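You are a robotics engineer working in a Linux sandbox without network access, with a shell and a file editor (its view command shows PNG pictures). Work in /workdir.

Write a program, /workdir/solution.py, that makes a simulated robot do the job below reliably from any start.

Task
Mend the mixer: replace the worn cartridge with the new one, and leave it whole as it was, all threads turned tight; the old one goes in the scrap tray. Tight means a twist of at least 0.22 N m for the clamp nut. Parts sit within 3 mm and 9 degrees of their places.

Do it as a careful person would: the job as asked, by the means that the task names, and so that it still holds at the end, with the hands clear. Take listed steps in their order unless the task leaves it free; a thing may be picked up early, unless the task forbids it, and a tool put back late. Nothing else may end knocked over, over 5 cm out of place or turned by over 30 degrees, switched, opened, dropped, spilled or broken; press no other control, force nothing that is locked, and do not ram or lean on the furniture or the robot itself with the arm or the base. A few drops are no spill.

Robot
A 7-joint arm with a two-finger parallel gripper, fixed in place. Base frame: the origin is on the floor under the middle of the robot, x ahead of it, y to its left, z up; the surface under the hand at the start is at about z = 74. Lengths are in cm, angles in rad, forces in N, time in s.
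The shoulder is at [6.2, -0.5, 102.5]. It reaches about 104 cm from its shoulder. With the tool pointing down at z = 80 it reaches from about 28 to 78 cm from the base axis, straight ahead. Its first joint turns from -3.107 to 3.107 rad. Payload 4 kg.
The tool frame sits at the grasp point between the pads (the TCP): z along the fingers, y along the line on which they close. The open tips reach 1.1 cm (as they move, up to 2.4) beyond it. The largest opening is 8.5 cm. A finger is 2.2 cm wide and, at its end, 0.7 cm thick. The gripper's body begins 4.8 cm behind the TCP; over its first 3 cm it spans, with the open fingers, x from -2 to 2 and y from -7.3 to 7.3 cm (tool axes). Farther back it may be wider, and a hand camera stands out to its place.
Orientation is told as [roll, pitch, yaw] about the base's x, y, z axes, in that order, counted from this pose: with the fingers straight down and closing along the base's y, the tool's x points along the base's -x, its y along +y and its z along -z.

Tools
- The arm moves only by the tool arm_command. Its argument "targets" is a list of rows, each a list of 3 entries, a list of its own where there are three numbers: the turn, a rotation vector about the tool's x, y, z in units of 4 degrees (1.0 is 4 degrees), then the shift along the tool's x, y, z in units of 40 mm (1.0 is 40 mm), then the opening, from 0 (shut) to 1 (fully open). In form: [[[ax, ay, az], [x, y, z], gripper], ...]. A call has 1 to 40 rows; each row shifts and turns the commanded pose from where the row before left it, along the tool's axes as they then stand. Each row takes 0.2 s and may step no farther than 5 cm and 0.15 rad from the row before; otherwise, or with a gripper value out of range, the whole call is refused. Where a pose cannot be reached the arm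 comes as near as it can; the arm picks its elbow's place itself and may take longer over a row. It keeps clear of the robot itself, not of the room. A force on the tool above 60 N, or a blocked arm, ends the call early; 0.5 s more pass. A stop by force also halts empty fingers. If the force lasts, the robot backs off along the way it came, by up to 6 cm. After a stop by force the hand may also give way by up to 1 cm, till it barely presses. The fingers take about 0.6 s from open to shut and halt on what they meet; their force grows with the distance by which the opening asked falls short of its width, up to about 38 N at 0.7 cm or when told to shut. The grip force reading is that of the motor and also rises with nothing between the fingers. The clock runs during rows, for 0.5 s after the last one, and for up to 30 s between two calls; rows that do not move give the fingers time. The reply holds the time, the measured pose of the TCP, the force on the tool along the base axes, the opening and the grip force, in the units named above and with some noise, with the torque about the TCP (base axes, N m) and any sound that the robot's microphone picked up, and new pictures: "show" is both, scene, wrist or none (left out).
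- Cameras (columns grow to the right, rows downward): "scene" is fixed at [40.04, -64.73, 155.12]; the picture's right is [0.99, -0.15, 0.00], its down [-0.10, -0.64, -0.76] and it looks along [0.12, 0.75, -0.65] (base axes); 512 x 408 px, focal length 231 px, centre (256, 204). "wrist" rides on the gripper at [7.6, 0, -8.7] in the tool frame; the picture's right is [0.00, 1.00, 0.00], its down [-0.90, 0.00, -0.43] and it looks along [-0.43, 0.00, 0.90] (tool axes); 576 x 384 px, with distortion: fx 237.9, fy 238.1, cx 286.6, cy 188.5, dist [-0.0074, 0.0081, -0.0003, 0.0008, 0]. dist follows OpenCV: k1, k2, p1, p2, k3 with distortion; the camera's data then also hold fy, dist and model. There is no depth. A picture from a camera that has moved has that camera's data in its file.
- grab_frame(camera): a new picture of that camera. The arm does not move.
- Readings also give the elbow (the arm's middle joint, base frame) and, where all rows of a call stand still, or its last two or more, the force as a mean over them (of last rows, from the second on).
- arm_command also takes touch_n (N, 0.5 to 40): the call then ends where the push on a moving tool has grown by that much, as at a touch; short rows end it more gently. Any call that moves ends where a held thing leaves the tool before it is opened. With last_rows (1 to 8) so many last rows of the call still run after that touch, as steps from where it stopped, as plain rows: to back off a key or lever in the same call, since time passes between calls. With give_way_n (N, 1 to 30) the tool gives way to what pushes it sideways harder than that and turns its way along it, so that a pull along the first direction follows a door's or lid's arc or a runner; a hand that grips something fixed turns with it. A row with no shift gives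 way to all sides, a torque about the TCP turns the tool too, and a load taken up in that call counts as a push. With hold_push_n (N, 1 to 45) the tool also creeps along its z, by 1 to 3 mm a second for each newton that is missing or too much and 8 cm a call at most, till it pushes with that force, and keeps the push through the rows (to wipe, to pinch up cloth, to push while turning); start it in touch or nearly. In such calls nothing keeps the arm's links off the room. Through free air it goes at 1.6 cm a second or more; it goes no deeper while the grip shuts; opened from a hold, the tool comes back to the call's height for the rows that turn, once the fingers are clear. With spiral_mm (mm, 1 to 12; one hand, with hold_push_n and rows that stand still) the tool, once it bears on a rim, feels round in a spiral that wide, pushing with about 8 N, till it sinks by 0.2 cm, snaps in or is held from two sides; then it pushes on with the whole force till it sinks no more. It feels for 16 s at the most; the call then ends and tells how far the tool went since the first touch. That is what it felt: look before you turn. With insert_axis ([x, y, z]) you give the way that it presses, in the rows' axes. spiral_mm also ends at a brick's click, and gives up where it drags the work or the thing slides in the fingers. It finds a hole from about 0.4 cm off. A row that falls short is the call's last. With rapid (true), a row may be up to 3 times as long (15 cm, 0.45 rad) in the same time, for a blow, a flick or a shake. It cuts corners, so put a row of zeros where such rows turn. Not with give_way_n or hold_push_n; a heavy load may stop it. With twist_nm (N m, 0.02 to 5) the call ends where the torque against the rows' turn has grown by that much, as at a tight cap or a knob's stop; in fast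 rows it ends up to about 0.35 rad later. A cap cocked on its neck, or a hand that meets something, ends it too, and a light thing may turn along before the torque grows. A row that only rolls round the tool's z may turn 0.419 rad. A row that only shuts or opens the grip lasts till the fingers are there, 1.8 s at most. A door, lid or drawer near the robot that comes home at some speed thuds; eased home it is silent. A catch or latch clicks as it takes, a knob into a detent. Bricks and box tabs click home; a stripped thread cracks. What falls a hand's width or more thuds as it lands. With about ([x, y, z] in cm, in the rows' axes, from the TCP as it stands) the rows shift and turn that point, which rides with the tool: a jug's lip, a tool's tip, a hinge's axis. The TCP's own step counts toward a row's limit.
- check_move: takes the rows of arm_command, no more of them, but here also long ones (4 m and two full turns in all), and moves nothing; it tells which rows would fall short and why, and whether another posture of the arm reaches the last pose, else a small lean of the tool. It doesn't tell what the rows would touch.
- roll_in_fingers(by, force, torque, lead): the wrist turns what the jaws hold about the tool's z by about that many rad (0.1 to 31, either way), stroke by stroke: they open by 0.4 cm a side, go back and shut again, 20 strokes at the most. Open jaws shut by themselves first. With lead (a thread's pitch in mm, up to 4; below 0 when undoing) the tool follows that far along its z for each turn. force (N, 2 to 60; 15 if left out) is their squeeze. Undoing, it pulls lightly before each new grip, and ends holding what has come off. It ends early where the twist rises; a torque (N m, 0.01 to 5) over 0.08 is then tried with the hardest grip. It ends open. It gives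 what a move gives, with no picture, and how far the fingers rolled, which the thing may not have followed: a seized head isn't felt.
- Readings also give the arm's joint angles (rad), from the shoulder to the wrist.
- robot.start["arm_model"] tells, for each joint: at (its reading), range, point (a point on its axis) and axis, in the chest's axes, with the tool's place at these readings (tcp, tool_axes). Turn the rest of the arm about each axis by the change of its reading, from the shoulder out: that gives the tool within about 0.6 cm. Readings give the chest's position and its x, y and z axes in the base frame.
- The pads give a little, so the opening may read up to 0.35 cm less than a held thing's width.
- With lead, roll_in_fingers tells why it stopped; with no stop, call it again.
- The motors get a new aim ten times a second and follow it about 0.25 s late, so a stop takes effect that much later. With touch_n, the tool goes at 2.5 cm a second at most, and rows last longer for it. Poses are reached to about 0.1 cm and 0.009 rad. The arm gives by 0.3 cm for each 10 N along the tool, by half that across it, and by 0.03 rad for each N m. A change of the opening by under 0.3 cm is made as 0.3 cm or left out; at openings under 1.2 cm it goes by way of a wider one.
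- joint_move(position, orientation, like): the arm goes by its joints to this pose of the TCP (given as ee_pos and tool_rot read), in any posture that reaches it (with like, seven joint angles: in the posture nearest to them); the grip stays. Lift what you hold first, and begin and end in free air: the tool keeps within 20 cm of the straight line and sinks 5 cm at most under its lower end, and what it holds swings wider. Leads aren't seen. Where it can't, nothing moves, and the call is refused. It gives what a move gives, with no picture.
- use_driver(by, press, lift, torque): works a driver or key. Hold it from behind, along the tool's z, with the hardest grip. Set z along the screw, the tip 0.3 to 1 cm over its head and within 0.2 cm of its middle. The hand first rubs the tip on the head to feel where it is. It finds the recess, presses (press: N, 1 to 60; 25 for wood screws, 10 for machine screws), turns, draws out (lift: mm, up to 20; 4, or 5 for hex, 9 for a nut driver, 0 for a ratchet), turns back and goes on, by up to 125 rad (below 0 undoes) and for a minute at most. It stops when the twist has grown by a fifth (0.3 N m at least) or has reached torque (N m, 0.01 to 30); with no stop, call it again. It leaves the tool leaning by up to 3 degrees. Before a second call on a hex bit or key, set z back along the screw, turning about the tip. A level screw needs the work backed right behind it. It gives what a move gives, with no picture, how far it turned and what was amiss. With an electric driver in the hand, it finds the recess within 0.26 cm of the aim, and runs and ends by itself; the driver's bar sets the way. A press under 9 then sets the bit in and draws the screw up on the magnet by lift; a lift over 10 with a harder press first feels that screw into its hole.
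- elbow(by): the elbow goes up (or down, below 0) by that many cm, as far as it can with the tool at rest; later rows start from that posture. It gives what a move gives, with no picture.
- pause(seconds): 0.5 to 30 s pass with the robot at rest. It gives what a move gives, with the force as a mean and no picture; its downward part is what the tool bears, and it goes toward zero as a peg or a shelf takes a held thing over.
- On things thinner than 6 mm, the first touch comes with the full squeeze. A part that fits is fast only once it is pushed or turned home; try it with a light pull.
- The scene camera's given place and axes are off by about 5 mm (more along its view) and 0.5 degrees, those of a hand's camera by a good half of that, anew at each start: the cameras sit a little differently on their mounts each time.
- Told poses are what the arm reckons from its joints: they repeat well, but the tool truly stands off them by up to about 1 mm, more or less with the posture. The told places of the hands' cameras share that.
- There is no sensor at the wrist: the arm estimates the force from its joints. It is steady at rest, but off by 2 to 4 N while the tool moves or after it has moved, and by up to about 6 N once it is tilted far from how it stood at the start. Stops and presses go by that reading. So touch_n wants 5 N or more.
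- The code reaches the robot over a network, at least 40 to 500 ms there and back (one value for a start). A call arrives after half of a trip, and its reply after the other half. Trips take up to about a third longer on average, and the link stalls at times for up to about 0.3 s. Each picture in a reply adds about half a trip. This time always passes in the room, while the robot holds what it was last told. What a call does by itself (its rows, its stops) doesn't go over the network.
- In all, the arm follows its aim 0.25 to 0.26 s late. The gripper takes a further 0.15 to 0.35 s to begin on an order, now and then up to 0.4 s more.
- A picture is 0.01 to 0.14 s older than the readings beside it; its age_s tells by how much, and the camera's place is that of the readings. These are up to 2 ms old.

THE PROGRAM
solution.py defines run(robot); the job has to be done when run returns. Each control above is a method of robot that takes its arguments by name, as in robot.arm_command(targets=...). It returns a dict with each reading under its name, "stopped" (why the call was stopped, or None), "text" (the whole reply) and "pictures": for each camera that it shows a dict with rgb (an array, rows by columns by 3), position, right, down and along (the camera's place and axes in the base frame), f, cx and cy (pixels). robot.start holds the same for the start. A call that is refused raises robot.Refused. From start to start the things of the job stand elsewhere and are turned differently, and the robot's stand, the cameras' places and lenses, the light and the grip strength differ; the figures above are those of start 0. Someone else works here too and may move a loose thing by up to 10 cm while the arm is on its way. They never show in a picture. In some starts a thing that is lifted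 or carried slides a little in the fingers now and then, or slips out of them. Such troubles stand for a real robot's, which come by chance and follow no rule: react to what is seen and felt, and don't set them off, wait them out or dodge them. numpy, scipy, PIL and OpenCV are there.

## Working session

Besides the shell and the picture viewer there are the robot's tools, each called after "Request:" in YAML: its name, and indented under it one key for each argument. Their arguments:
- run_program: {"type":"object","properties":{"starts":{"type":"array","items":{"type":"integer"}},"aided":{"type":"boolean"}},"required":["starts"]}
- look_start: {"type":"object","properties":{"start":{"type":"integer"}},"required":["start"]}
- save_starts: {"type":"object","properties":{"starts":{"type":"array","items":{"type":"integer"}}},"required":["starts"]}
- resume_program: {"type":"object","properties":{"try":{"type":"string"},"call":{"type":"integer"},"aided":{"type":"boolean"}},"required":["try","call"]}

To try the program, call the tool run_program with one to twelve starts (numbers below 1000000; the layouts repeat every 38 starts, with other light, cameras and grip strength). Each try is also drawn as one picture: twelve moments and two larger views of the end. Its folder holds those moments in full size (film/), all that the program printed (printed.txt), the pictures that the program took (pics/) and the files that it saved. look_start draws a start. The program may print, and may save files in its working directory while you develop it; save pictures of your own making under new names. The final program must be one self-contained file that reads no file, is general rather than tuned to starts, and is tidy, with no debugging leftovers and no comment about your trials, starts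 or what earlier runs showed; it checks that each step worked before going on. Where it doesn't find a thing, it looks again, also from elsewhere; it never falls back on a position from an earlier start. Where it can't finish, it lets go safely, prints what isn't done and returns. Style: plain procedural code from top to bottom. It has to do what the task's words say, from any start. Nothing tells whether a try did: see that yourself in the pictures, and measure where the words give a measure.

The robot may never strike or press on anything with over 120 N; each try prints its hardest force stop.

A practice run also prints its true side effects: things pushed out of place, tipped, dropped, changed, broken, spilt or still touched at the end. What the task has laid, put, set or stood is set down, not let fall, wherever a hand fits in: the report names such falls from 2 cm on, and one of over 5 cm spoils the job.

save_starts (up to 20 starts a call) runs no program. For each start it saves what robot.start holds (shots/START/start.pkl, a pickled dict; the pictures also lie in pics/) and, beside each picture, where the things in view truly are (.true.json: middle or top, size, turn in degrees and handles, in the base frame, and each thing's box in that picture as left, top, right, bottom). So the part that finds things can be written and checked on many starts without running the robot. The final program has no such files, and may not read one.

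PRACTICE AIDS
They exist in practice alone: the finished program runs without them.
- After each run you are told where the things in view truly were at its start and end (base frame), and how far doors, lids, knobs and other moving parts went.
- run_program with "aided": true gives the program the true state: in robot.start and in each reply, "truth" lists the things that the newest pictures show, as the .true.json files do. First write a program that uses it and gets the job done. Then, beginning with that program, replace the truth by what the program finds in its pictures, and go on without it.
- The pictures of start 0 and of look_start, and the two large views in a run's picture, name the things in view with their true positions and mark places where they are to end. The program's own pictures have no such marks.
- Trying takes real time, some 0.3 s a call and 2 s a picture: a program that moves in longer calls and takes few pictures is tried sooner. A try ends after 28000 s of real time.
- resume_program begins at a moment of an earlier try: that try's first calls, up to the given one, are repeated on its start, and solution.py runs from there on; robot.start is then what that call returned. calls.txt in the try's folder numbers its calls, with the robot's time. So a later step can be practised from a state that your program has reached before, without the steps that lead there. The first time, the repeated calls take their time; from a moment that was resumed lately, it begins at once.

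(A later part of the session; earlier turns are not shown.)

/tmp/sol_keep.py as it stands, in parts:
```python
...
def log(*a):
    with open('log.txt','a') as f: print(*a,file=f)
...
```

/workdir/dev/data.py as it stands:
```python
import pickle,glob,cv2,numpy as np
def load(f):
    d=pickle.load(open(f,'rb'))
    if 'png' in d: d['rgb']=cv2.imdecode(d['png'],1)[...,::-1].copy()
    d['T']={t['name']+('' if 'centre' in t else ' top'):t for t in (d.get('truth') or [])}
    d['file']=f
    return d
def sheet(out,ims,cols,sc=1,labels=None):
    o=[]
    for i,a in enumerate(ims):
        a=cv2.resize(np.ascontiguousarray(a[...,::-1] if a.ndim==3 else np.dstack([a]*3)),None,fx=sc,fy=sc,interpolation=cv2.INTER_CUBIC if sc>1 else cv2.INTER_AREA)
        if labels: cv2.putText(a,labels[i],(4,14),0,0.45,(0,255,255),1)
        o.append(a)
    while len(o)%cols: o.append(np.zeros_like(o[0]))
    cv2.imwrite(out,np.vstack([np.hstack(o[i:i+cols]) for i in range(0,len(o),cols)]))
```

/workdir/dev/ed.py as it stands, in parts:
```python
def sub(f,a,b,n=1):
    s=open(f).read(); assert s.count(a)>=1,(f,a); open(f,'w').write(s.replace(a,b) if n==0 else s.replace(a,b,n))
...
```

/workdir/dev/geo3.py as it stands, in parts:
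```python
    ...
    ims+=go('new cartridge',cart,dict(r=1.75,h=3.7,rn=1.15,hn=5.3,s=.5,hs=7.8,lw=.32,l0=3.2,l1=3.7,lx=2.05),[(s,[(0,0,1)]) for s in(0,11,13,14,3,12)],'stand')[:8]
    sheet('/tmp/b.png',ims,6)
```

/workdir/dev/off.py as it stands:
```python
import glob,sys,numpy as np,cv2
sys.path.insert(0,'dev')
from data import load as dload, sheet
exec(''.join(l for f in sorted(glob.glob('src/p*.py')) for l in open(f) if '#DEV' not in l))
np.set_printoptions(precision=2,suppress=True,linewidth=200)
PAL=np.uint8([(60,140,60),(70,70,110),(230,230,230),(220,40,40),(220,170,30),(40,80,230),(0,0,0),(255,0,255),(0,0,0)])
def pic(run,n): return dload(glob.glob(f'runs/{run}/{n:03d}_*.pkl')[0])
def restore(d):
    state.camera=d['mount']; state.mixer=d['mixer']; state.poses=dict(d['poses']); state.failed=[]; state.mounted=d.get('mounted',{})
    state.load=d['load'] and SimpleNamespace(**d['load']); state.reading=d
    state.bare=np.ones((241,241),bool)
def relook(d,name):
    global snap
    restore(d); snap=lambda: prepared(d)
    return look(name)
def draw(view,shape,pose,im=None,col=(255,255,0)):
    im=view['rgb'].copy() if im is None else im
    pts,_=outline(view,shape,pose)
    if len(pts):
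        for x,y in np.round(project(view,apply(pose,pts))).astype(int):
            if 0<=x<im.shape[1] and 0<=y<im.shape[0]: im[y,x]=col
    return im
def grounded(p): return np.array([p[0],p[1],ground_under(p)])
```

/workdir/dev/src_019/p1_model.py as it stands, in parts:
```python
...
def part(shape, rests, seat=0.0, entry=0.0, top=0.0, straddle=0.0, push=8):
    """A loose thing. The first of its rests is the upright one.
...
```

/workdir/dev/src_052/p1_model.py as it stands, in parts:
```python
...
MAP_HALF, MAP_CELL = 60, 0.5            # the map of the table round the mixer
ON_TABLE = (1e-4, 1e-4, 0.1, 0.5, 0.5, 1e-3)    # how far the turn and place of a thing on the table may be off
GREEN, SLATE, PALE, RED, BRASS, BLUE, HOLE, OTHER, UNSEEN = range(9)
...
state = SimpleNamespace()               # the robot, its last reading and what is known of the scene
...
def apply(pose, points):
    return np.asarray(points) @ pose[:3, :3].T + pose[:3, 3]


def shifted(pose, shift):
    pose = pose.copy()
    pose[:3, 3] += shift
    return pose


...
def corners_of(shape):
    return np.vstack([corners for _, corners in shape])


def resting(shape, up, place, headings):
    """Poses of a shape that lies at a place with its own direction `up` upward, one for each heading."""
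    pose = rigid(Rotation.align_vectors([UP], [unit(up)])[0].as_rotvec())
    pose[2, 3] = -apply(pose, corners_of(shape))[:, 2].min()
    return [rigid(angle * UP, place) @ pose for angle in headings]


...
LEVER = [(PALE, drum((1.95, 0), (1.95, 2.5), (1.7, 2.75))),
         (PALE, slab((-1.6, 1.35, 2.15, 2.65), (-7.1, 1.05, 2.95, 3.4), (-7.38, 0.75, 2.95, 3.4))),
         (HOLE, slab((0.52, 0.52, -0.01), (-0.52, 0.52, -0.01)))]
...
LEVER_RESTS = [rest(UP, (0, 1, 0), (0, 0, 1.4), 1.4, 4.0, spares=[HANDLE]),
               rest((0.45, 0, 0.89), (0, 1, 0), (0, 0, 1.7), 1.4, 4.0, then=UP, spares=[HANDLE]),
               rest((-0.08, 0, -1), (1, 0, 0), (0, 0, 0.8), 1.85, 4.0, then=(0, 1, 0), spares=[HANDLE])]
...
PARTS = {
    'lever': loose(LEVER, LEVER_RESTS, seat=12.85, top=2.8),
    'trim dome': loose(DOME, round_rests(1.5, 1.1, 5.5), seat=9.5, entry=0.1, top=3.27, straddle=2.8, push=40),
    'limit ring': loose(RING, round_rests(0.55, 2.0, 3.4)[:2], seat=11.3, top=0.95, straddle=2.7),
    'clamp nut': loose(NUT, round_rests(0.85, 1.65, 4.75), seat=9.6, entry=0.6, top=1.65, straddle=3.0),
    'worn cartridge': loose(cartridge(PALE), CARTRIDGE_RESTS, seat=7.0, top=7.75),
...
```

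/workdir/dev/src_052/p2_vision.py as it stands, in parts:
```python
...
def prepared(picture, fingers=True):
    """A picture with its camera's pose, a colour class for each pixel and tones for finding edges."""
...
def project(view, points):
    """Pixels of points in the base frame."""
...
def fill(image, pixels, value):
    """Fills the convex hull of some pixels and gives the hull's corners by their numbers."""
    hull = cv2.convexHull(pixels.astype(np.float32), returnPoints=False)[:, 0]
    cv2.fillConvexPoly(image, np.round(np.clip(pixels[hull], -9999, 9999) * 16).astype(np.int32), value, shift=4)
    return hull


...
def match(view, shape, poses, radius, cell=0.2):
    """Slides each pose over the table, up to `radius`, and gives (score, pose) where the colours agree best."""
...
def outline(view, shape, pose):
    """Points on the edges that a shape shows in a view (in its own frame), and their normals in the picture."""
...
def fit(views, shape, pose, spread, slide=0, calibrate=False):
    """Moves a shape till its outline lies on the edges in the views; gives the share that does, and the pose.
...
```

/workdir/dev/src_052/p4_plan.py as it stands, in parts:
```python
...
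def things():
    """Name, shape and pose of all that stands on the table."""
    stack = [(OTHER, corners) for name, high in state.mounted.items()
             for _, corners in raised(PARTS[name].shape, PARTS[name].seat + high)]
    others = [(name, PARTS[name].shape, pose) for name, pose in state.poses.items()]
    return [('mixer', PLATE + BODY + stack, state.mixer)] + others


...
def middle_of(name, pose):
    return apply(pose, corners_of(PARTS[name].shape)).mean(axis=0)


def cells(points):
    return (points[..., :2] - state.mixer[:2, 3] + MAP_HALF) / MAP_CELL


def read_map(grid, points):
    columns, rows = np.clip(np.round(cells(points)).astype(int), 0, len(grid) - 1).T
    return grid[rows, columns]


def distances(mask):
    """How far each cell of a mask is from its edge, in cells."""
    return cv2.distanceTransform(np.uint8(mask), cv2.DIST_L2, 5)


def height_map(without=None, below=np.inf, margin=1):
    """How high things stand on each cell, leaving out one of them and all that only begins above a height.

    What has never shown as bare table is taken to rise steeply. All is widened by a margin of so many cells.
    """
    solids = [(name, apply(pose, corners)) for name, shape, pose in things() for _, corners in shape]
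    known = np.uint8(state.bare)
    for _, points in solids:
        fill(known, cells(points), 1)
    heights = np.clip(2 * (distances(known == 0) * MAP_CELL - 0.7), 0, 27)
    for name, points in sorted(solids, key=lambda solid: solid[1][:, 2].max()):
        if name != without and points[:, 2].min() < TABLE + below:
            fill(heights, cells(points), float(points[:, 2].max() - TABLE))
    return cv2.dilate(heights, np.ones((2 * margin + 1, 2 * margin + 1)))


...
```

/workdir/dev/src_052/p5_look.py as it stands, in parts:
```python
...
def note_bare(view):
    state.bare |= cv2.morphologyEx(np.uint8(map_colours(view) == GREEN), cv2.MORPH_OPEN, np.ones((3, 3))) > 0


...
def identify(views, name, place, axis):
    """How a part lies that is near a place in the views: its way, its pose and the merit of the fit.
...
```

View /tmp/a.png

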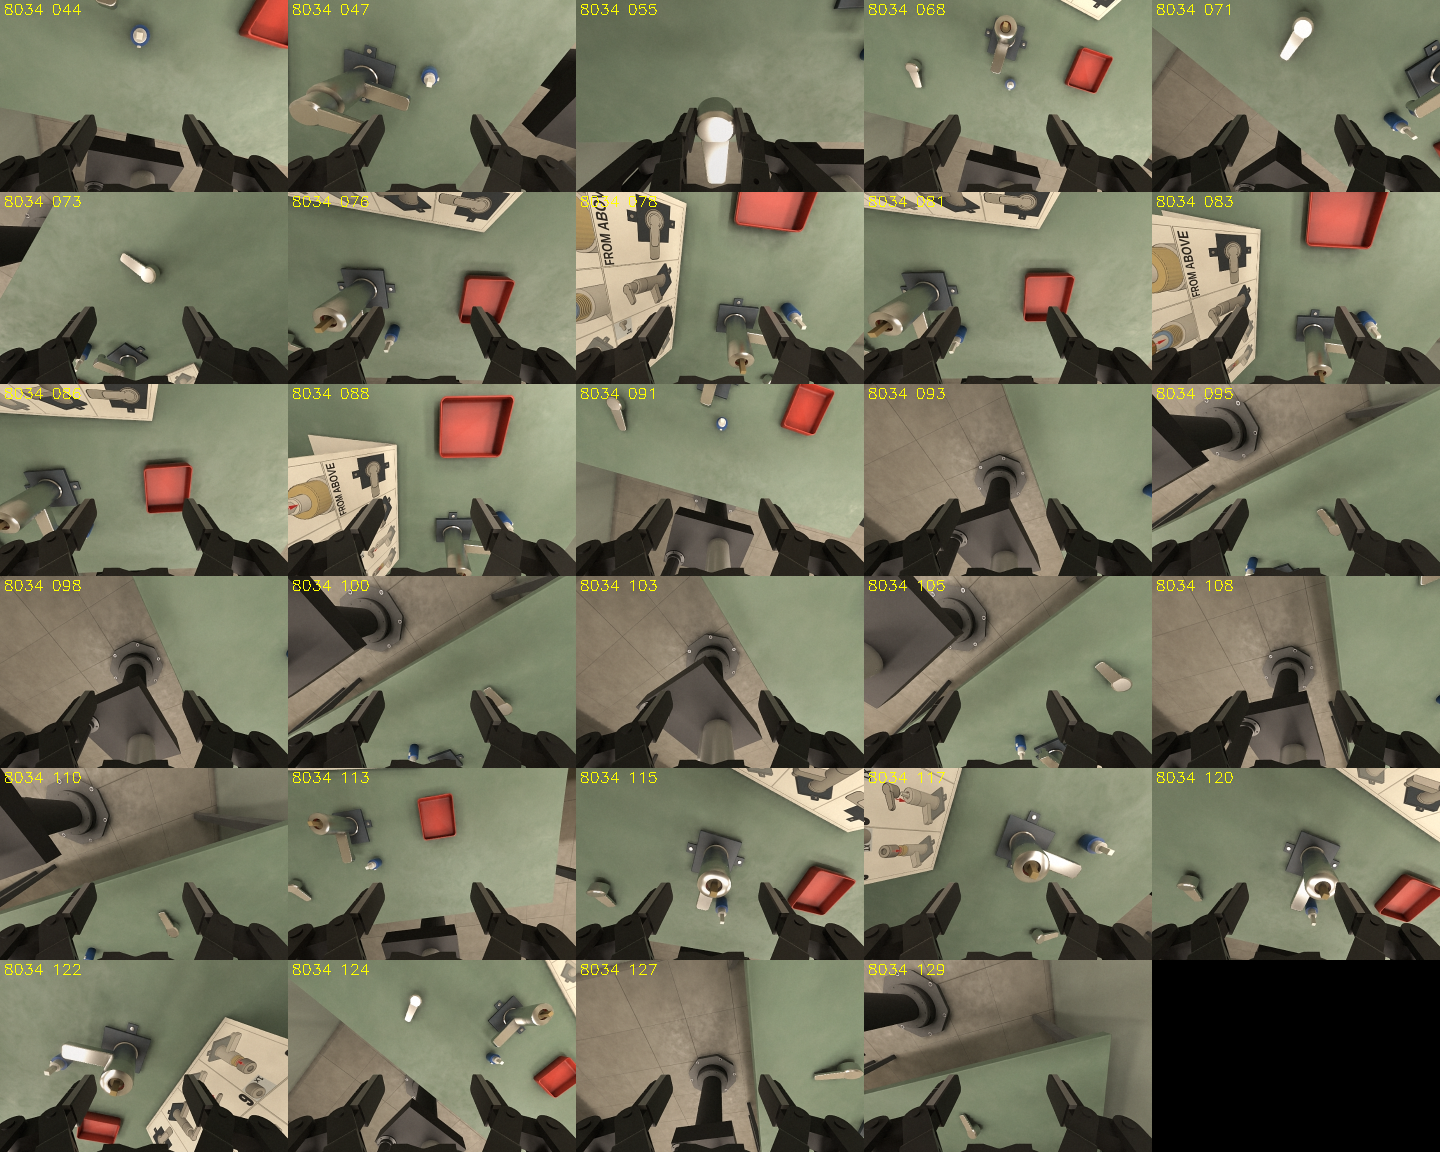

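```bash
cd /workdir && cat > /tmp/t.py <<'E'
exec(open('dev/off.py').read())
import re,pickle
cases=pickle.load(open('/tmp/cases.pkl','rb'))[int(sys.argv[1])::2]
BARE={}
for c in cases:
    ds=[pic(c['run'],n) for n in c['ns']]; views=[relook(d,c['name']) for d in ds]
    s=identify(views,c['name'],c['place'],np.zeros(2)); c['now']=s.merit; c['pose']=s.pose; c['up']=s.way.up
    c['share']=fit(views,PARTS[c['name']].shape,s.pose,ON_TABLE)[0]
    t=[t for d in ds for t in d['truth'] or [] if t['name'].endswith(c['name']) and 'centre' in t]
    k=corners_of(PARTS[c['name']].shape); c['errnow']=norm((apply(s.pose,(k.min(0)+k.max(0))/2)-t[0]['centre'])) if t else 99
    state.bare=np.zeros((241,241),bool)
    for n in range(2,c['ns'][1]+1):
        try: note_bare(prepared(pic(c['run'],n)))
        except IndexError: pass
    c['bare']=state.bare.copy()
    tiles=[]
    for v in views:
        x,y=np.clip(project(v,middle_of(c['name'],s.pose)[None])[0],0,(575,383)).astype(int)
        tiles.append(cv2.copyMakeBorder(draw(v,PARTS[c['name']].shape,s.pose),65,65,65,65,0)[y:y+130,x:x+130])
    c['tile']=np.hstack(tiles)
pickle.dump(cases,open(f'/tmp/cases{sys.argv[1]}.pkl','wb'))
E
export OMP_NUM_THREADS=1; (timeout 570 python /tmp/t.py 0 & timeout 570 python /tmp/t.py 1; wait); ls -la /tmp/cases?.pkl
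```

```text
-rw-r--r-- 1 agent agent 11675178 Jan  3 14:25 /tmp/cases0.pkl
-rw-r--r-- 1 agent agent 11675363 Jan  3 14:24 /tmp/cases1.pkl
```

```bash
cd /workdir && cp /tmp/t.py dev/cases.py && cat > /tmp/t.py <<'E'
exec(open('dev/off.py').read())
import pickle
cases=[c for k in '01' for c in pickle.load(open(f'/tmp/cases{k}.pkl','rb'))]
for i,c in enumerate(cases): c['i']=i
pickle.dump(cases,open('dev/cases.pkl','wb'))
def sh(cs,out):
    ims=[]
    for c in cs:
        im=c['tile'].copy(); cv2.putText(im,f"{c['i']} {c['name'][-5:]} {c['now']:.2f} e{c['errnow']:.1f} t{c['tilt']}",(2,12),0,0.45,(0,255,255),1); ims.append(cv2.copyMakeBorder(im,2,2,2,2,0))
    while len(ims)%6: ims.append(ims[0]*0)
    cv2.imwrite(out,np.vstack([np.hstack(ims[i:i+6]) for i in range(0,len(ims),6)])[...,::-1])
sh(sorted([c for c in cases if c['errnow']>1.5 and 0.2<c['now']<0.6],key=lambda c:-c['now'])[:42],'/tmp/a.png')
sh(sorted([c for c in cases if c['errnow']<=1.5],key=lambda c:c['now'])[:42],'/tmp/b.png')
E
python /tmp/t.py
```

```text
(no output)
```

View /tmp/a.png

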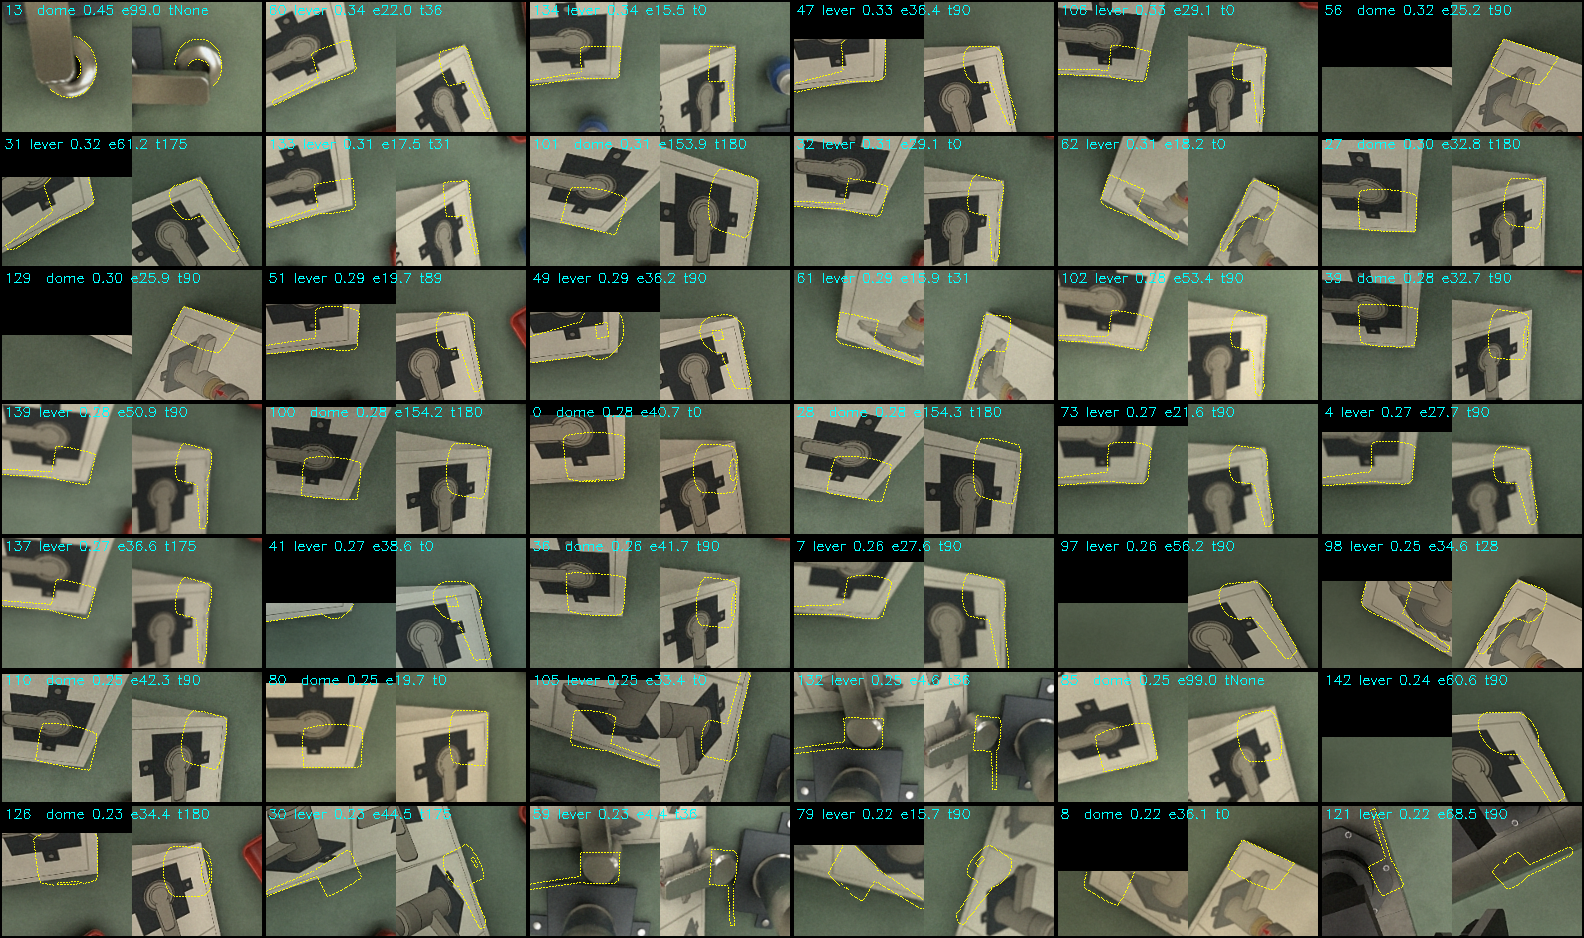

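View /tmp/b.png

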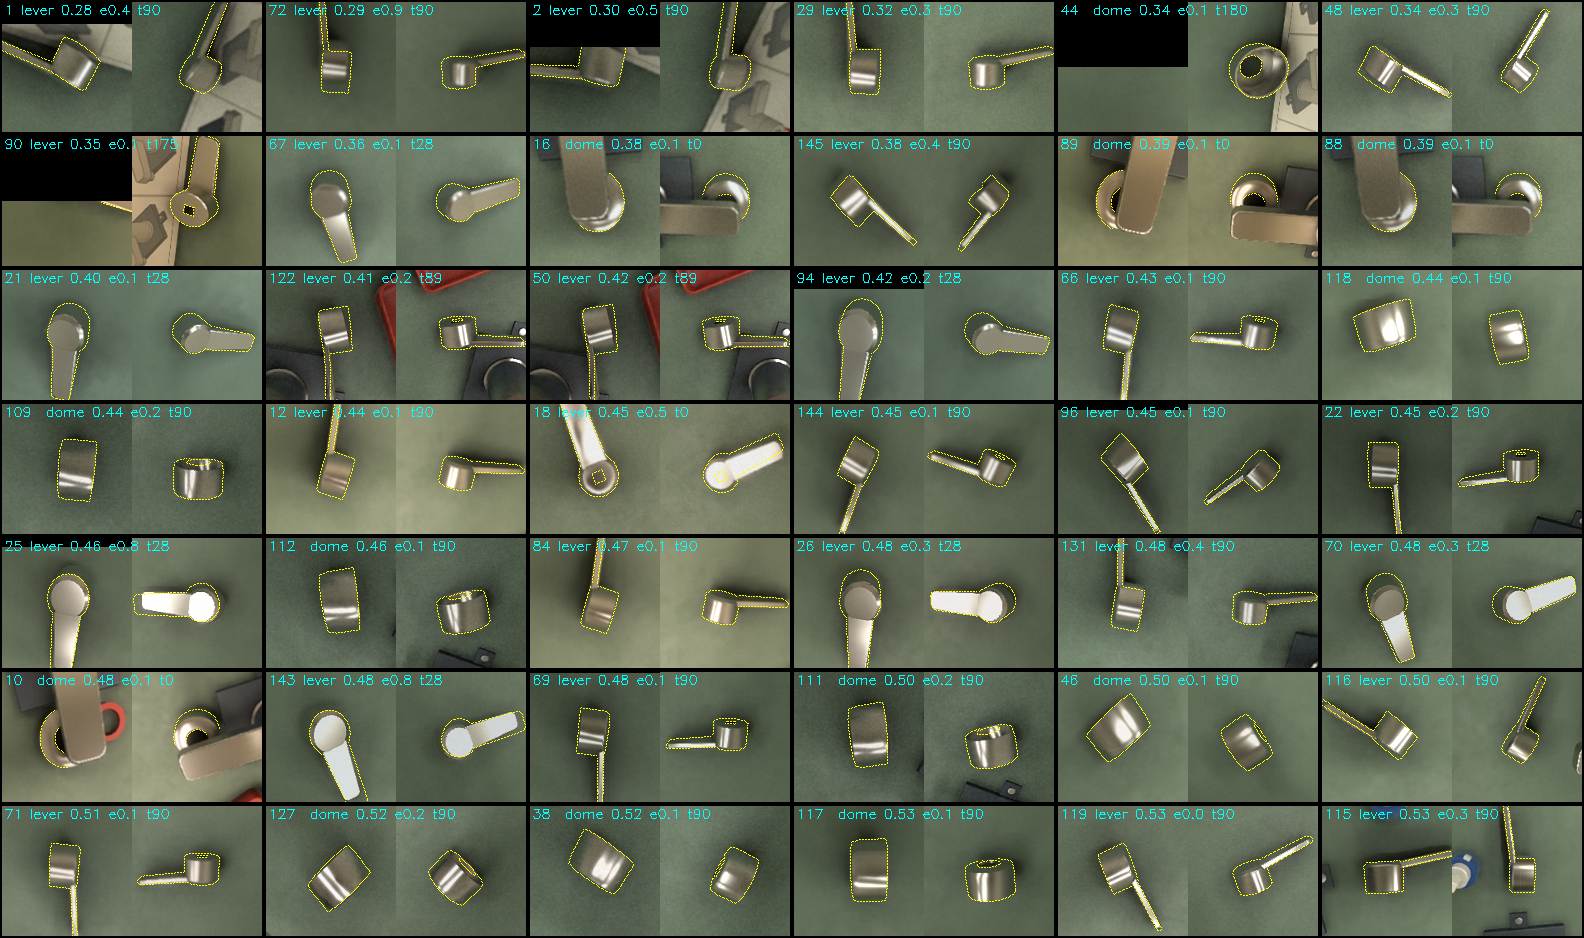

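```bash
cd /workdir && python - <<'E'
exec(open('dev/ed.py').read())
sub(p4,'''def height_map(without=None''','''def charted():
    """The cells that have shown as bare table, or on which a known thing stands."""
    known = np.uint8(state.bare)
    for _, shape, pose in things():
        for _, corners in shape:
            fill(known, cells(apply(pose, corners)), 1)
    return known > 0


def ground_for(name):
    """The cells on which a part can lie: the charted ones, and gaps in them that are about its own size."""
    radius = 0.75 * np.median(np.ptp(corners_of(PARTS[name].shape), axis=0)) / MAP_CELL
    return distances(distances(~charted()) < radius) > radius


def height_map(without=None''')
sub(p4,'''    What has never shown as bare table is taken to rise steeply. All is widened by a margin of so many cells.
''','''    What is not charted is taken to rise steeply. All is widened by a margin of so many cells.
''')
sub(p4,'''    known = np.uint8(state.bare)
    for _, points in solids:
        fill(known, cells(points), 1)
    heights = np.clip(2 * (distances(known == 0) * MAP_CELL - 0.7), 0, 27)''','''    heights = np.clip(2 * (distances(~charted()) * MAP_CELL - 0.7), 0, 27)''')
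E
sed -n 46,112p src/p5_look.py
cat > /tmp/t.py <<'E'
exec(open('dev/off.py').read())
import pickle
cases=pickle.load(open('dev/cases.pkl','rb'))
for c in cases:
    restore(pic(c['run'],c['ns'][1])); state.bare=c['bare']
    c['w']=read_map(ground_for(c['name']),apply(c['pose'],corners_of(PARTS[c['name']].shape))).mean()
print('true',sorted((round(float(c['now']*c['w']),2),round(float(c['w']),2),c['i']) for c in cases if c['errnow']<=1.5)[:14])
print('false',sorted(((round(float(c['now']*c['w']),2),round(float(c['w']),2),c['i']) for c in cases if c['errnow']>1.5 and c['now']<0.6),reverse=True)[:20])
import re
M=[]
for f in sorted(glob.glob('runs/0[34]*/log.txt')):
    if f[5:8]<'034': continue
    W=[]
    for l in open(f):
        if m:=re.match(r'\s+way \[(.*?)\] (\S+) (\S+)',l): W.append((m[1],float(m[2])*float(m[3])**.5))
        if m:=re.match(r'SIGHT lever merit (\S+) up \[(.*?)\] \[(.*?)\] err \[(.*?)\].*tilt 0',l):
            if norm([*map(float,m[4].split())])<1.5:
                w=W[-10:]; M.append((round(max(x for _,x in w[:2])/max(x for _,x in w[2:]),2),m[1],f[5:-8],int(np.argmax([x for _,x in w[2:]]))//2+1))
print(len(M),sorted(M)[:15])
E
python /tmp/t.py
```

```text
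def identify(views, name, place, axis):
    """How a part lies that is near a place in the views: its way, its pose and the merit of the fit.

    A part that was laid on its side with its axis along `axis` is taken not to have swapped ends.
    """
    part, sights = PARTS[name], []
    for way, guide in product(part.rests, views):
        headings, pose = heading(state.mixer) + turns(1 if way.spins == 12 else 36), rigid(shift=place)
        for radius, cell in ((7, 0.25), (1, 0.1)):
            poses = resting(part.shape, way.up, (*pose[:2, 3], ground_under(apply(pose, way.centre))), headings)
            _, pose = match(guide, part.shape, [pose for pose in poses if pose[:2, 2] @ axis > -0.6], radius, cell)
        share, pose = fit(views, part.shape, pose, ON_TABLE, slide=9 * under_spout(name, pose))
        colour = np.mean([max(0, match(view, part.shape, [pose], 0.1, 0.1)[0]) for view in views])
        sights.append(SimpleNamespace(way=way, pose=pose, merit=share * np.sqrt(colour), views=views))
        log('   way', np.round(way.up, 1), round(share, 2), round(colour, 2), np.round(pose[:2, 3], 2))  #DEV
    return max(sights, key=attrgetter('merit'))


def inspect(name, place, axis):
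    """Looks at a place from straight above and from one side, and again if the part is off the middle."""
    for _ in range(3):
        out = bearing(place)
        side = 1.5 * np.sign(out - bearing(state.mixer[:3, 3]))
        views = [look_from(name, place - 7.6 * level(out), TRAVEL, out + np.pi),
                 look_from(name, place, TRAVEL, out + np.pi + side)]
        sight = identify(views, name, place, axis)
        middle = middle_of(name, sight.pose)
        if sight.merit < 0.1 or norm((middle - place)[:2]) < 3:
            break
        place = middle
    return sight


def likely_places(name, last):
    """Where a part was last, the patches of its colour in one wide view after another, and under the spout."""
    if last is not None:
        yield middle_of(name, last)
    grid = table_grid(state.mixer[:3, 3], MAP_HALF, MAP_CELL)
    for swing, out in ((0, 50), (0, 36), (-0.45, 50), (0.45, 50), (0, 62), (-0.8, 40), (0.8, 40)):
        toward = bearing(state.mixer[:3, 3]) + swing
        view = look_from(name, SHOULDER + out * level(toward), 34, toward + np.pi, 0.2)
        count, _, sizes, middles = cv2.connectedComponentsWithStats(
            np.uint8(map_colours(view) == PARTS[name].shape[0][0]))
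        for patch in sorted(range(1, count), key=lambda patch: -sizes[patch, 4])[:3]:
            place = grid[round(middles[patch, 1]), round(middles[patch, 0])]
            if sizes[patch, 4] * MAP_CELL ** 2 > 3 and 22 < reach_of(place) < 90:
                yield place + (eye_of(view) - place) * 1.5 / (eye_of(view) - place)[2]
    yield apply(state.mixer, (-9.5, 0, 0))


def find(name):
    """Looks for a part on the table until it shows plainly; gives the best sight of it, or None."""
    last, tried, best = state.poses.pop(name, None), [], SimpleNamespace(merit=0)
    for place in likely_places(name, last):
        if all(norm((place - other)[:2]) > 3 for other in tried):
            tried.append(place)
            sight = inspect(name, place, np.zeros(2) if last is None else last[:2, 2])
            log_sight(name, sight)  #DEV
            best = max(best, sight, key=attrgetter('merit'))
            if best.merit > 0.5:
                break
    if best.merit < 0.3:
        return None
    state.poses[name] = best.pose
    return best

true [(0.24, 0.79, 2), (0.24, 0.86, 1), (0.29, 1.0, 72), (0.32, 1.0, 29), (0.34, 1.0, 44), (0.34, 1.0, 48), (0.35, 1.0, 90), (0.36, 1.0, 67), (0.38, 1.0, 16), (0.38, 1.0, 145), (0.39, 1.0, 88), (0.39, 1.0, 89), (0.4, 1.0, 21), (0.41, 1.0, 122)]
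false [(0.45, 1.0, 13), (0.31, 1.0, 62), (0.29, 0.86, 134), (0.27, 0.96, 61), (0.25, 1.0, 132), (0.24, 0.77, 133), (0.23, 1.0, 59), (0.23, 0.71, 106), (0.22, 0.79, 39), (0.22, 0.78, 102), (0.22, 0.71, 32), (0.21, 1.0, 11), (0.21, 0.76, 0), (0.21, 0.71, 51), (0.2, 1.0, 52), (0.19, 1.0, 120), (0.19, 1.0, 78), (0.19, 1.0, 17), (0.19, 1.0, 3), (0.19, 0.71, 36)]
149 [(0.0, '0.80', '043_start7003', 2), (0.04, '0.67', '042_start5031', 2), (0.07, '0.77', '043_start6003', 2), (0.22, '0.78', '042_start7005', 2), (0.23, '0.72', '043_start7001', 2), (0.25, '0.67', '043_start7010', 2), (0.25, '0.76', '043_start7010', 2), (0.36, '0.51', '043_start7001', 2), (0.42, '0.70', '045_start5004', 1), (0.42, '0.73', '043_start5038', 2), (0.45, '0.77', '042_start7011', 1), (0.48, '0.77', '039_start37', 1), (0.55, '0.80', '040_start6009', 1), (0.55, '0.81', '039_start5037', 1), (0.81, '0.68', '043_start7001', 2)]
```

```bash
cd /workdir && cat > /tmp/t.py <<'E'
exec(open('dev/off.py').read())
import pickle
cases=pickle.load(open('dev/cases.pkl','rb')); ims=[]
for i in (62,134,61,133,106,39,102,32,0,51,60,47,11,52,120,78,17,3,1,2,44,90,72,132):
    c=cases[i]; restore(pic(c['run'],c['ns'][1])); state.bare=c['bare']
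    im=np.uint8(np.dstack([charted()*127+ground_for(c['name'])*127]*3)); im=cv2.resize(im,None,fx=5,fy=5,interpolation=cv2.INTER_NEAREST)
    for _,k in PARTS[c['name']].shape:
        cv2.polylines(im,[cv2.convexHull(np.int32(cells(apply(c['pose'],k))*5+2))],True,(0,0,255))
    x,y=np.int32(cells(middle_of(c['name'],c['pose']))*5)
    im=cv2.copyMakeBorder(im,120,120,120,120,0)[y+40:y+200,x-10:x+250].copy()
    if im.shape[:2]!=(160,260): im=np.zeros((160,260,3),np.uint8)
    cv2.putText(im,str(i),(2,14),0,0.5,(0,200,0),2); ims.append(cv2.copyMakeBorder(np.vstack([im,c['tile'][...,::-1]]),2,2,2,2,0,value=(255,0,0)))
cv2.imwrite('/tmp/a.png',np.vstack([np.hstack(ims[i:i+6]) for i in range(0,len(ims),6)]))
E
python /tmp/t.py
```

```text
(no output)
```

View /tmp/a.png

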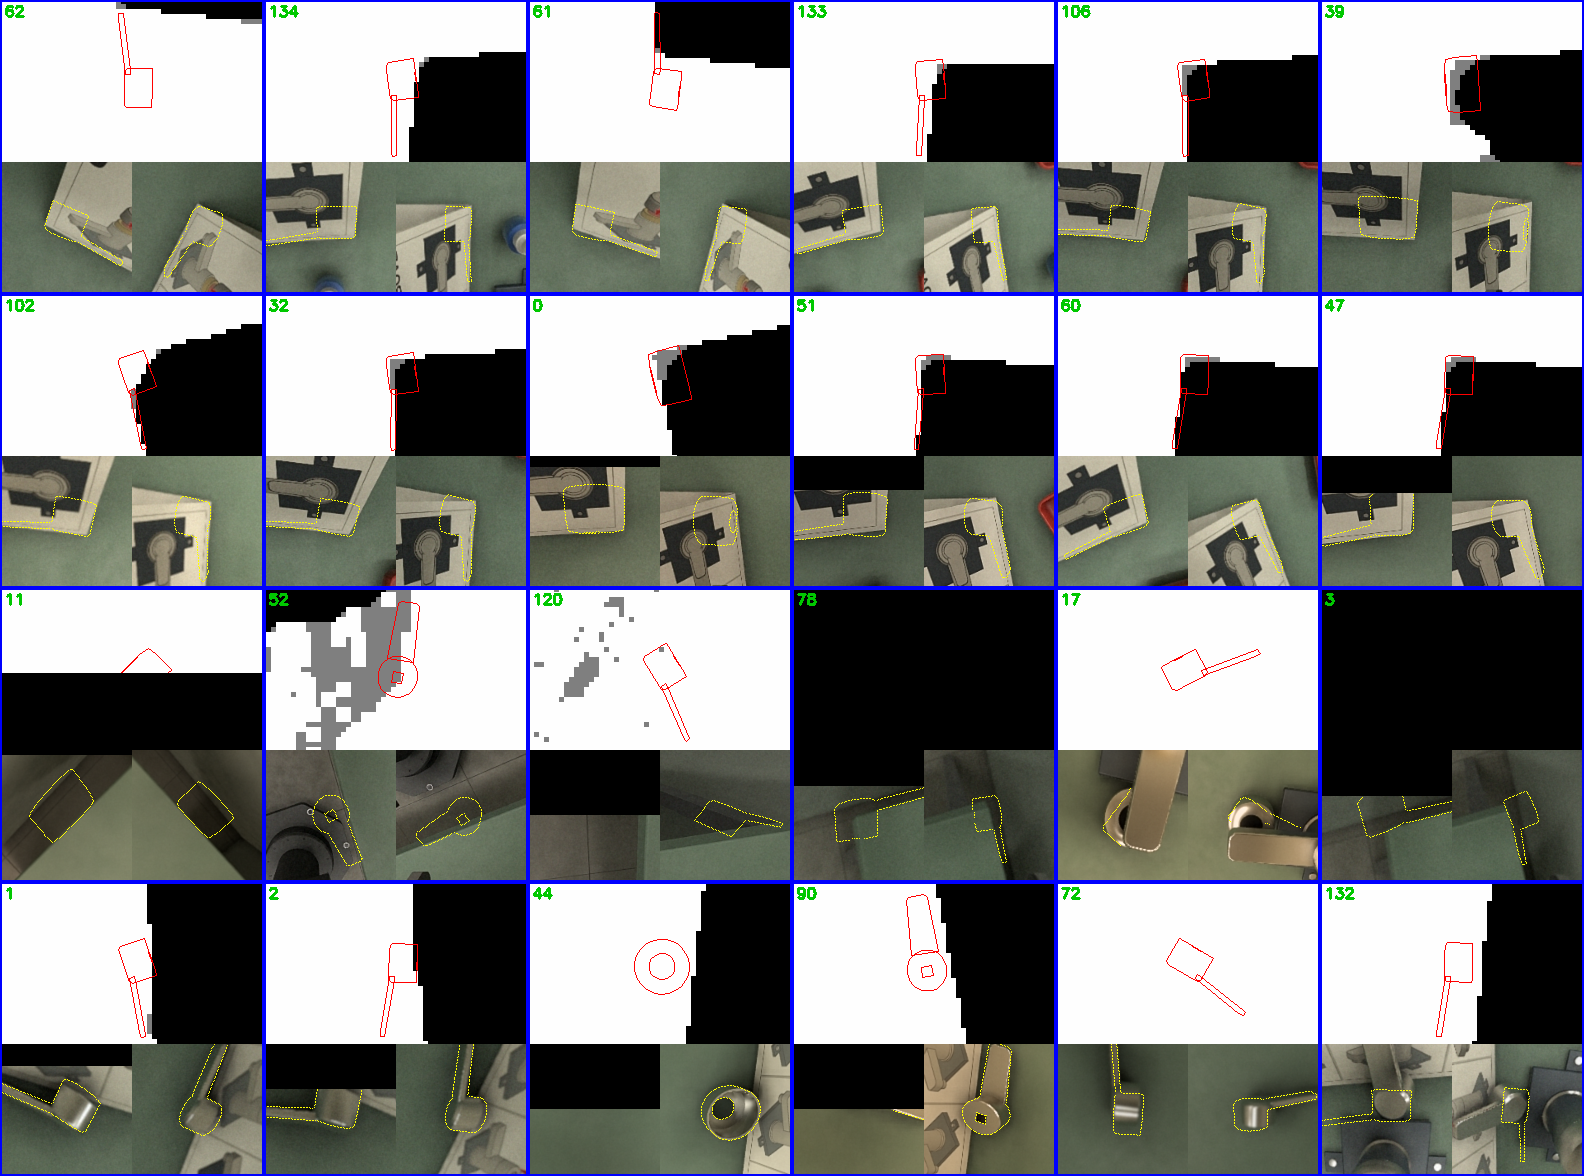

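```bash
cd /workdir && cat > /tmp/t.py <<'E'
exec(open('dev/off.py').read())
import pickle
cases=pickle.load(open('dev/cases.pkl','rb'))
for c in cases:
    views=[relook(pic(c['run'],n),c['name']) for n in c['ns']]; state.bare=c['bare']
    k=corners_of(PARTS[c['name']].shape)
    c['w']=read_map(ground_for(c['name']),apply(c['pose'],k)).mean()
    c['a']=[match(v,[(OTHER,k)],[c['pose']],0.1,0.1)[0] for v in views]
    c['b']=[match(v,[(OTHER,p) for _,p in PARTS[c['name']].shape],[c['pose']],0.1,0.1)[0] for v in views]
for nm,f in dict(maxa=lambda c:max(c['a']),maxb=lambda c:max(c['b']),maxb2=lambda c:max(c['b'])**2,bw=lambda c:max(c['b'])*c['w']).items():
    print(nm)
    print(' true',sorted((round(float(c['now']*f(c)),2),round(float(f(c)),2),c['i']) for c in cases if c['errnow']<=1.5)[:10])
    print(' false',sorted(((round(float(c['now']*f(c)),2),round(float(f(c)),2),c['i']) for c in cases if c['errnow']>1.5 and c['now']<0.6),reverse=True)[:14])
E
python /tmp/t.py
```

```text
maxa
 true [(0.16, 0.59, 1), (0.2, 0.65, 2), (0.22, 0.61, 90), (0.23, 0.69, 44), (0.29, 0.99, 72), (0.32, 1.0, 29), (0.34, 1.0, 48), (0.36, 1.0, 67), (0.38, 0.99, 89), (0.38, 1.0, 16)]
 false [(0.45, 1.0, 13), (0.21, 0.87, 132), (0.2, 0.86, 59), (0.2, 0.58, 134), (0.2, 0.57, 60), (0.19, 0.99, 17), (0.19, 0.59, 106), (0.18, 0.59, 133), (0.18, 0.58, 32), (0.18, 0.56, 62), (0.18, 0.56, 31), (0.18, 0.55, 47), (0.17, 0.9, 3), (0.17, 0.87, 78)]
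maxb
 true [(0.19, 0.69, 1), (0.22, 0.73, 2), (0.23, 0.64, 90), (0.23, 0.69, 44), (0.29, 0.99, 72), (0.32, 1.0, 29), (0.34, 1.0, 48), (0.36, 1.0, 67), (0.38, 0.99, 89), (0.38, 1.0, 16)]
 false [(0.45, 1.0, 13), (0.22, 0.88, 132), (0.2, 0.87, 59), (0.19, 0.55, 134), (0.19, 0.54, 60), (0.18, 0.98, 17), (0.18, 0.56, 106), (0.18, 0.54, 47), (0.17, 0.89, 3), (0.17, 0.87, 78), (0.17, 0.55, 133), (0.17, 0.55, 32), (0.17, 0.55, 27), (0.17, 0.54, 62)]
maxb2
 true [(0.13, 0.48, 1), (0.14, 0.41, 90), (0.16, 0.47, 44), (0.16, 0.53, 2), (0.28, 0.97, 72), (0.32, 1.0, 29), (0.34, 1.0, 48), (0.36, 1.0, 67), (0.38, 0.98, 89), (0.38, 0.99, 145)]
 false [(0.45, 1.0, 13), (0.19, 0.78, 132), (0.18, 0.97, 17), (0.17, 0.76, 59), (0.15, 0.8, 3), (0.15, 0.76, 78), (0.12, 0.54, 11), (0.1, 0.32, 106), (0.1, 0.31, 133), (0.1, 0.3, 134), (0.1, 0.3, 60), (0.1, 0.3, 32), (0.1, 0.29, 47), (0.09, 0.5, 83)]
bw
 true [(0.16, 0.59, 1), (0.18, 0.58, 2), (0.23, 0.64, 90), (0.23, 0.69, 44), (0.29, 0.99, 72), (0.32, 1.0, 29), (0.34, 1.0, 48), (0.36, 1.0, 67), (0.38, 0.99, 89), (0.38, 1.0, 16)]
 false [(0.45, 1.0, 13), (0.22, 0.88, 132), (0.2, 0.87, 59), (0.18, 0.98, 17), (0.17, 0.89, 3), (0.17, 0.87, 78), (0.17, 0.54, 62), (0.16, 0.74, 11), (0.16, 0.47, 134), (0.15, 0.51, 61), (0.13, 0.71, 83), (0.13, 0.43, 133), (0.13, 0.4, 106), (0.12, 0.43, 39)]
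```

```bash
cd /workdir && cp dev/src_052/p4_plan.py src/ && python - <<'E'
exec(open('dev/ed.py').read())
sub(p5,'''    """How a part lies that is near a place in the views: its way, its pose and the merit of the fit.

    A part''','''    """How a part lies that is near a place in the views: its way, its pose and the merit of the fit.

    The merit counts edges, colours, and bare table all round, which the corner of a larger thing doesn't have.
    A part''')
sub(p5,'''    part, sights = PARTS[name], []
''','''    part, sights = PARTS[name], []
    plain = [(OTHER, corners) for _, corners in part.shape]
''')
sub(p5,'''        sights.append(SimpleNamespace(way=way, pose=pose, merit=share * np.sqrt(colour), views=views))
        log('   way', np.round(way.up, 1), round(share, 2), round(colour, 2),''','''        apart = max(match(view, plain, [pose], 0.1, 0.1)[0] for view in views)
        sights.append(SimpleNamespace(way=way, pose=pose, merit=share * np.sqrt(colour) * apart, views=views))
        log('   way', np.round(way.up, 1), round(share, 2), round(colour, 2), round(apart, 2),''')
sub(p5,'best.merit < 0.3','best.merit < 0.2')
E
cat > /tmp/t.py <<'E'
exec(open('dev/off.py').read())
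import pickle
cases=pickle.load(open('dev/cases.pkl','rb'))[int(sys.argv[1])::2]; out=[]
for c in cases:
    ds=[pic(c['run'],n) for n in c['ns']]; views=[relook(d,c['name']) for d in ds]
    s=identify(views,c['name'],c['place'],np.zeros(2))
    t=[t for d in ds for t in d['truth'] or [] if t['name'].endswith(c['name']) and 'centre' in t]
    k=corners_of(PARTS[c['name']].shape); e=norm((apply(s.pose,(k.min(0)+k.max(0))/2)-t[0]['centre'])) if t else 99
    out.append((c['i'],round(float(c['now']),2),round(float(s.merit),2),round(float(c['errnow']),1),round(float(e),1),bool(norm(s.way.up-c['up'])>0.01)))
pickle.dump(out,open(f'/tmp/o{sys.argv[1]}.pkl','wb'))
E
export OMP_NUM_THREADS=1; (timeout 570 python /tmp/t.py 0 & timeout 570 python /tmp/t.py 1; wait); python - <<'E'
import pickle
O=[o for k in '01' for o in pickle.load(open(f'/tmp/o{k}.pkl','rb'))]
print('true',sorted([o for o in O if o[4]<=1.5],key=lambda o:o[2])[:12])
print('false',sorted([o for o in O if o[4]>1.5 and o[2]<0.6],key=lambda o:-o[2])[:14])
print('changed',[o for o in O if min(o[3:5])<=1.5 and (o[5] or abs(o[3]-o[4])>0.1 or o[1]-o[2]>0.04)])
E
```

```text
true [(1, 0.28, 0.2, 0.4, 1.5, True), (2, 0.3, 0.22, 0.5, 0.5, False), (44, 0.34, 0.23, 0.1, 0.1, False), (90, 0.35, 0.23, 0.1, 0.1, False), (72, 0.29, 0.29, 0.9, 0.9, False), (29, 0.32, 0.32, 0.3, 0.3, False), (48, 0.34, 0.34, 0.3, 0.3, False), (67, 0.36, 0.36, 0.1, 0.1, False), (16, 0.38, 0.38, 0.1, 0.1, False), (89, 0.39, 0.38, 0.1, 0.1, False), (145, 0.38, 0.38, 0.4, 0.4, False), (88, 0.39, 0.39, 0.1, 0.1, False)]
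false [(13, 0.45, 0.45, 99.0, 99.0, False), (132, 0.25, 0.22, 4.6, 4.6, False), (59, 0.23, 0.2, 4.4, 4.4, False), (60, 0.34, 0.19, 22.0, 22.0, False), (134, 0.34, 0.19, 15.5, 15.5, False), (106, 0.33, 0.18, 29.1, 29.1, False), (17, 0.19, 0.18, 24.1, 24.1, False), (47, 0.33, 0.18, 36.4, 36.4, False), (32, 0.31, 0.17, 29.1, 29.1, False), (56, 0.32, 0.17, 25.2, 25.2, False), (62, 0.31, 0.17, 18.2, 18.2, False), (78, 0.19, 0.17, 73.3, 73.3, False), (3, 0.19, 0.17, 74.7, 74.7, False), (27, 0.3, 0.17, 32.8, 32.8, False)]
changed [(2, 0.3, 0.22, 0.5, 0.5, False), (44, 0.34, 0.23, 0.1, 0.1, False), (90, 0.35, 0.23, 0.1, 0.1, False), (1, 0.28, 0.2, 0.4, 1.5, True), (135, 0.58, 0.51, 0.1, 0.1, False)]
```

```bash
cd /workdir && cat > /tmp/u.py <<'E'
exec(open('dev/off.py').read())
import re,collections
D=collections.defaultdict(list)
runs=sorted(r[5:] for r in glob.glob('runs/0[34]*') if r[5:8]>='034')
rng=np.random.default_rng(0); rng.shuffle(runs)
import time; t0=time.time(); starts=set()
for run in runs:
    if time.time()-t0>480: break
    try: L=open(f'runs/{run}/log.txt').read().split('\n')
    except OSError: continue
    if int(run[9:])%38 in starts: continue
    starts.add(int(run[9:])%38)
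    pics=[]; seen=set()
    for l in L:
        if m:=re.match(r'\s+\. picture (\d+) look_from-inspect',l): pics.append(int(m[1]))
        if (m:=re.match(r'SIGHT (scrap tray|new cartridge|worn cartridge) merit (\S+) up \[(.*?)\] \[(.*?)\]',l)) and float(m[2])>0.4 and m[1] not in seen:
            seen.add(m[1]); place=np.array([*map(float,m[4].split()),74])
            try: views=[relook(pic(run,n),m[1]) for n in pics[-2:]]
            except IndexError: continue
            s=identify(views,m[1],place,np.zeros(2)); D[m[1]].append((round(float(s.merit),2),float(m[2])))
for k in D: print(k,len(D[k]),sorted(D[k])[:10])
E
python /tmp/u.py
```

```text
scrap tray 28 [(0.51, 0.66), (0.57, 0.57), (0.57, 0.59), (0.58, 0.57), (0.58, 0.58), (0.59, 0.59), (0.59, 0.6), (0.61, 0.6), (0.62, 0.61), (0.62, 0.62)]
new cartridge 28 [(0.73, 0.73), (0.76, 0.76), (0.77, 0.77), (0.78, 0.78), (0.78, 0.78), (0.79, 0.78), (0.79, 0.79), (0.79, 0.8), (0.8, 0.8), (0.8, 0.8)]
worn cartridge 27 [(0.56, 0.57), (0.66, 0.67), (0.74, 0.75), (0.78, 0.78), (0.79, 0.83), (0.8, 0.75), (0.8, 0.79), (0.8, 0.8), (0.8, 0.8), (0.8, 0.8)]
```

```bash
cd /workdir && cat > /tmp/t.py <<'E'
exec(open('dev/off.py').read())
import pickle
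cases=pickle.load(open('dev/cases.pkl','rb')); _max=max
for c in cases:
    if not(c['name']=='lever' and c['errnow']<1.5 and c['tilt'] in('0','28','175')): continue
    ds=[pic(c['run'],n) for n in c['ns']]; views=[relook(d,c['name']) for d in ds]
    got=[]
    def max(*a,**k):
        if k.get('key') is not None and isinstance(a[0],list) and hasattr(a[0][0],'merit'): got[:]=a[0]
        return _max(*a,**k)
    s=identify(views,c['name'],c['place'],np.zeros(2)); max=_max
    print(c['i'],c['run'],c['ns'],c['tilt'],c['merit'],np.array([g.merit for g in got[:6]]))
E
python /tmp/t.py
```

```text
18 031_start12 [17, 18] 0 0.44 [0.42 0.4  0.41 0.35 0.44 0.33]
21 031_start16 [81, 82] 28 0.42 [0.25 0.2  0.4  0.4  0.39 0.29]
25 033_start5008 [21, 22] 28 0.46 [0.46 0.45 0.44 0.45 0.42 0.42]
26 033_start5008 [88, 89] 28 0.48 [0.43 0.39 0.47 0.48 0.43 0.43]
40 043_start6003 [20, 21] 0 0.5 [0.59 0.52 0.42 0.39 0.38 0.35]
43 043_start7001 [26, 27] 0 0.51 [0.68 0.51 0.44 0.4  0.34 0.35]
65 049_start22 [20, 21] 175 0.54 [0.41 0.42 0.45 0.44 0.54 0.54]
67 049_start22 [102, 103] 28 0.36 [0.28 0.2  0.36 0.35 0.32 0.32]
70 049_start26 [149, 150] 28 0.49 [0.41 0.36 0.46 0.48 0.39 0.39]
90 027_start34 [252, 253] 175 0.49 [0.01 0.07 0.03 0.12 0.02 0.23]
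94 031_start16 [91, 92] 28 0.41 [0.37 0.37 0.42 0.42 0.39 0.25]
104 043_start5038 [22, 23] 0 0.54 [0.59 0.5  0.38 0.4  0.42 0.32]
143 049_start26 [152, 153] 28 0.49 [0.48 0.41 0.46 0.47 0.42 0.38]
```

```bash
cd /workdir && cat > /tmp/t.py <<'E'
exec(open('dev/off.py').read())
import pickle
cases=pickle.load(open('dev/cases.pkl','rb')); _max=max; rows=[]
for i in (18,25,143,21):
    c=cases[i]
    ds=[pic(c['run'],n) for n in c['ns']]; views=[relook(d,c['name']) for d in ds]
    t=[t for d in ds for t in d['truth'] or [] if t['name']=='mixer lever'][0]; print(t)
    way=LEVER_RESTS[0 if c['tilt']=='0' else 1]
    p=resting(LEVER,way.up,(0,0,74),[np.radians(t['yaw']+90)])[0]; k=corners_of(LEVER); m=apply(p,(k.min(0)+k.max(0))/2); print(m[2])
    p=shifted(p,(np.array(t['centre'])-m)*[1,1,0]); tiles=[]
    for v in views:
        x,y=project(v,np.array([t['centre']]))[0].astype(int); S=4; H=48
        im=cv2.resize(cv2.copyMakeBorder(v['rgb'],H,H,H,H,0)[y:y+2*H,x:x+2*H],None,fx=S,fy=S,interpolation=cv2.INTER_CUBIC); tiles.append(im.copy())
        for px in project(v,apply(p,outline(v,LEVER,p)[0])):
            cv2.circle(im,tuple(np.int32((px-[x-H,y-H]+0.5)*S).tolist()),1,(255,255,0),-1)
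        tiles.append(im)
    rows.append(np.hstack(tiles))
cv2.imwrite('/tmp/a.png',np.vstack(rows)[...,::-1])
E
python /tmp/t.py
```

```text
{'name': 'mixer lever', 'centre': [51.8, 7.8, 75.8], 'size': [4.0, 9.4, 3.5], 'yaw': 122.0, 'tilt': 0, 'foot_top_z': [74.0, 77.5]}
75.705
{'name': 'mixer lever', 'centre': [47.4, 17.6, 75.2], 'size': [4.0, 9.4, 3.5], 'yaw': -75.0, 'tilt': 28, 'foot_top_z': [71.2, 79.2]}
75.16745639918481
{'name': 'mixer lever', 'centre': [50.1, -17.9, 75.2], 'size': [4.0, 9.4, 3.5], 'yaw': -87.0, 'tilt': 28, 'foot_top_z': [71.2, 79.2]}
75.16745639918481
{'name': 'mixer lever', 'centre': [46.1, 7.4, 75.2], 'size': [4.0, 9.4, 3.5], 'yaw': -91.0, 'tilt': 28, 'foot_top_z': [71.2, 79.2]}
75.16745639918481
```

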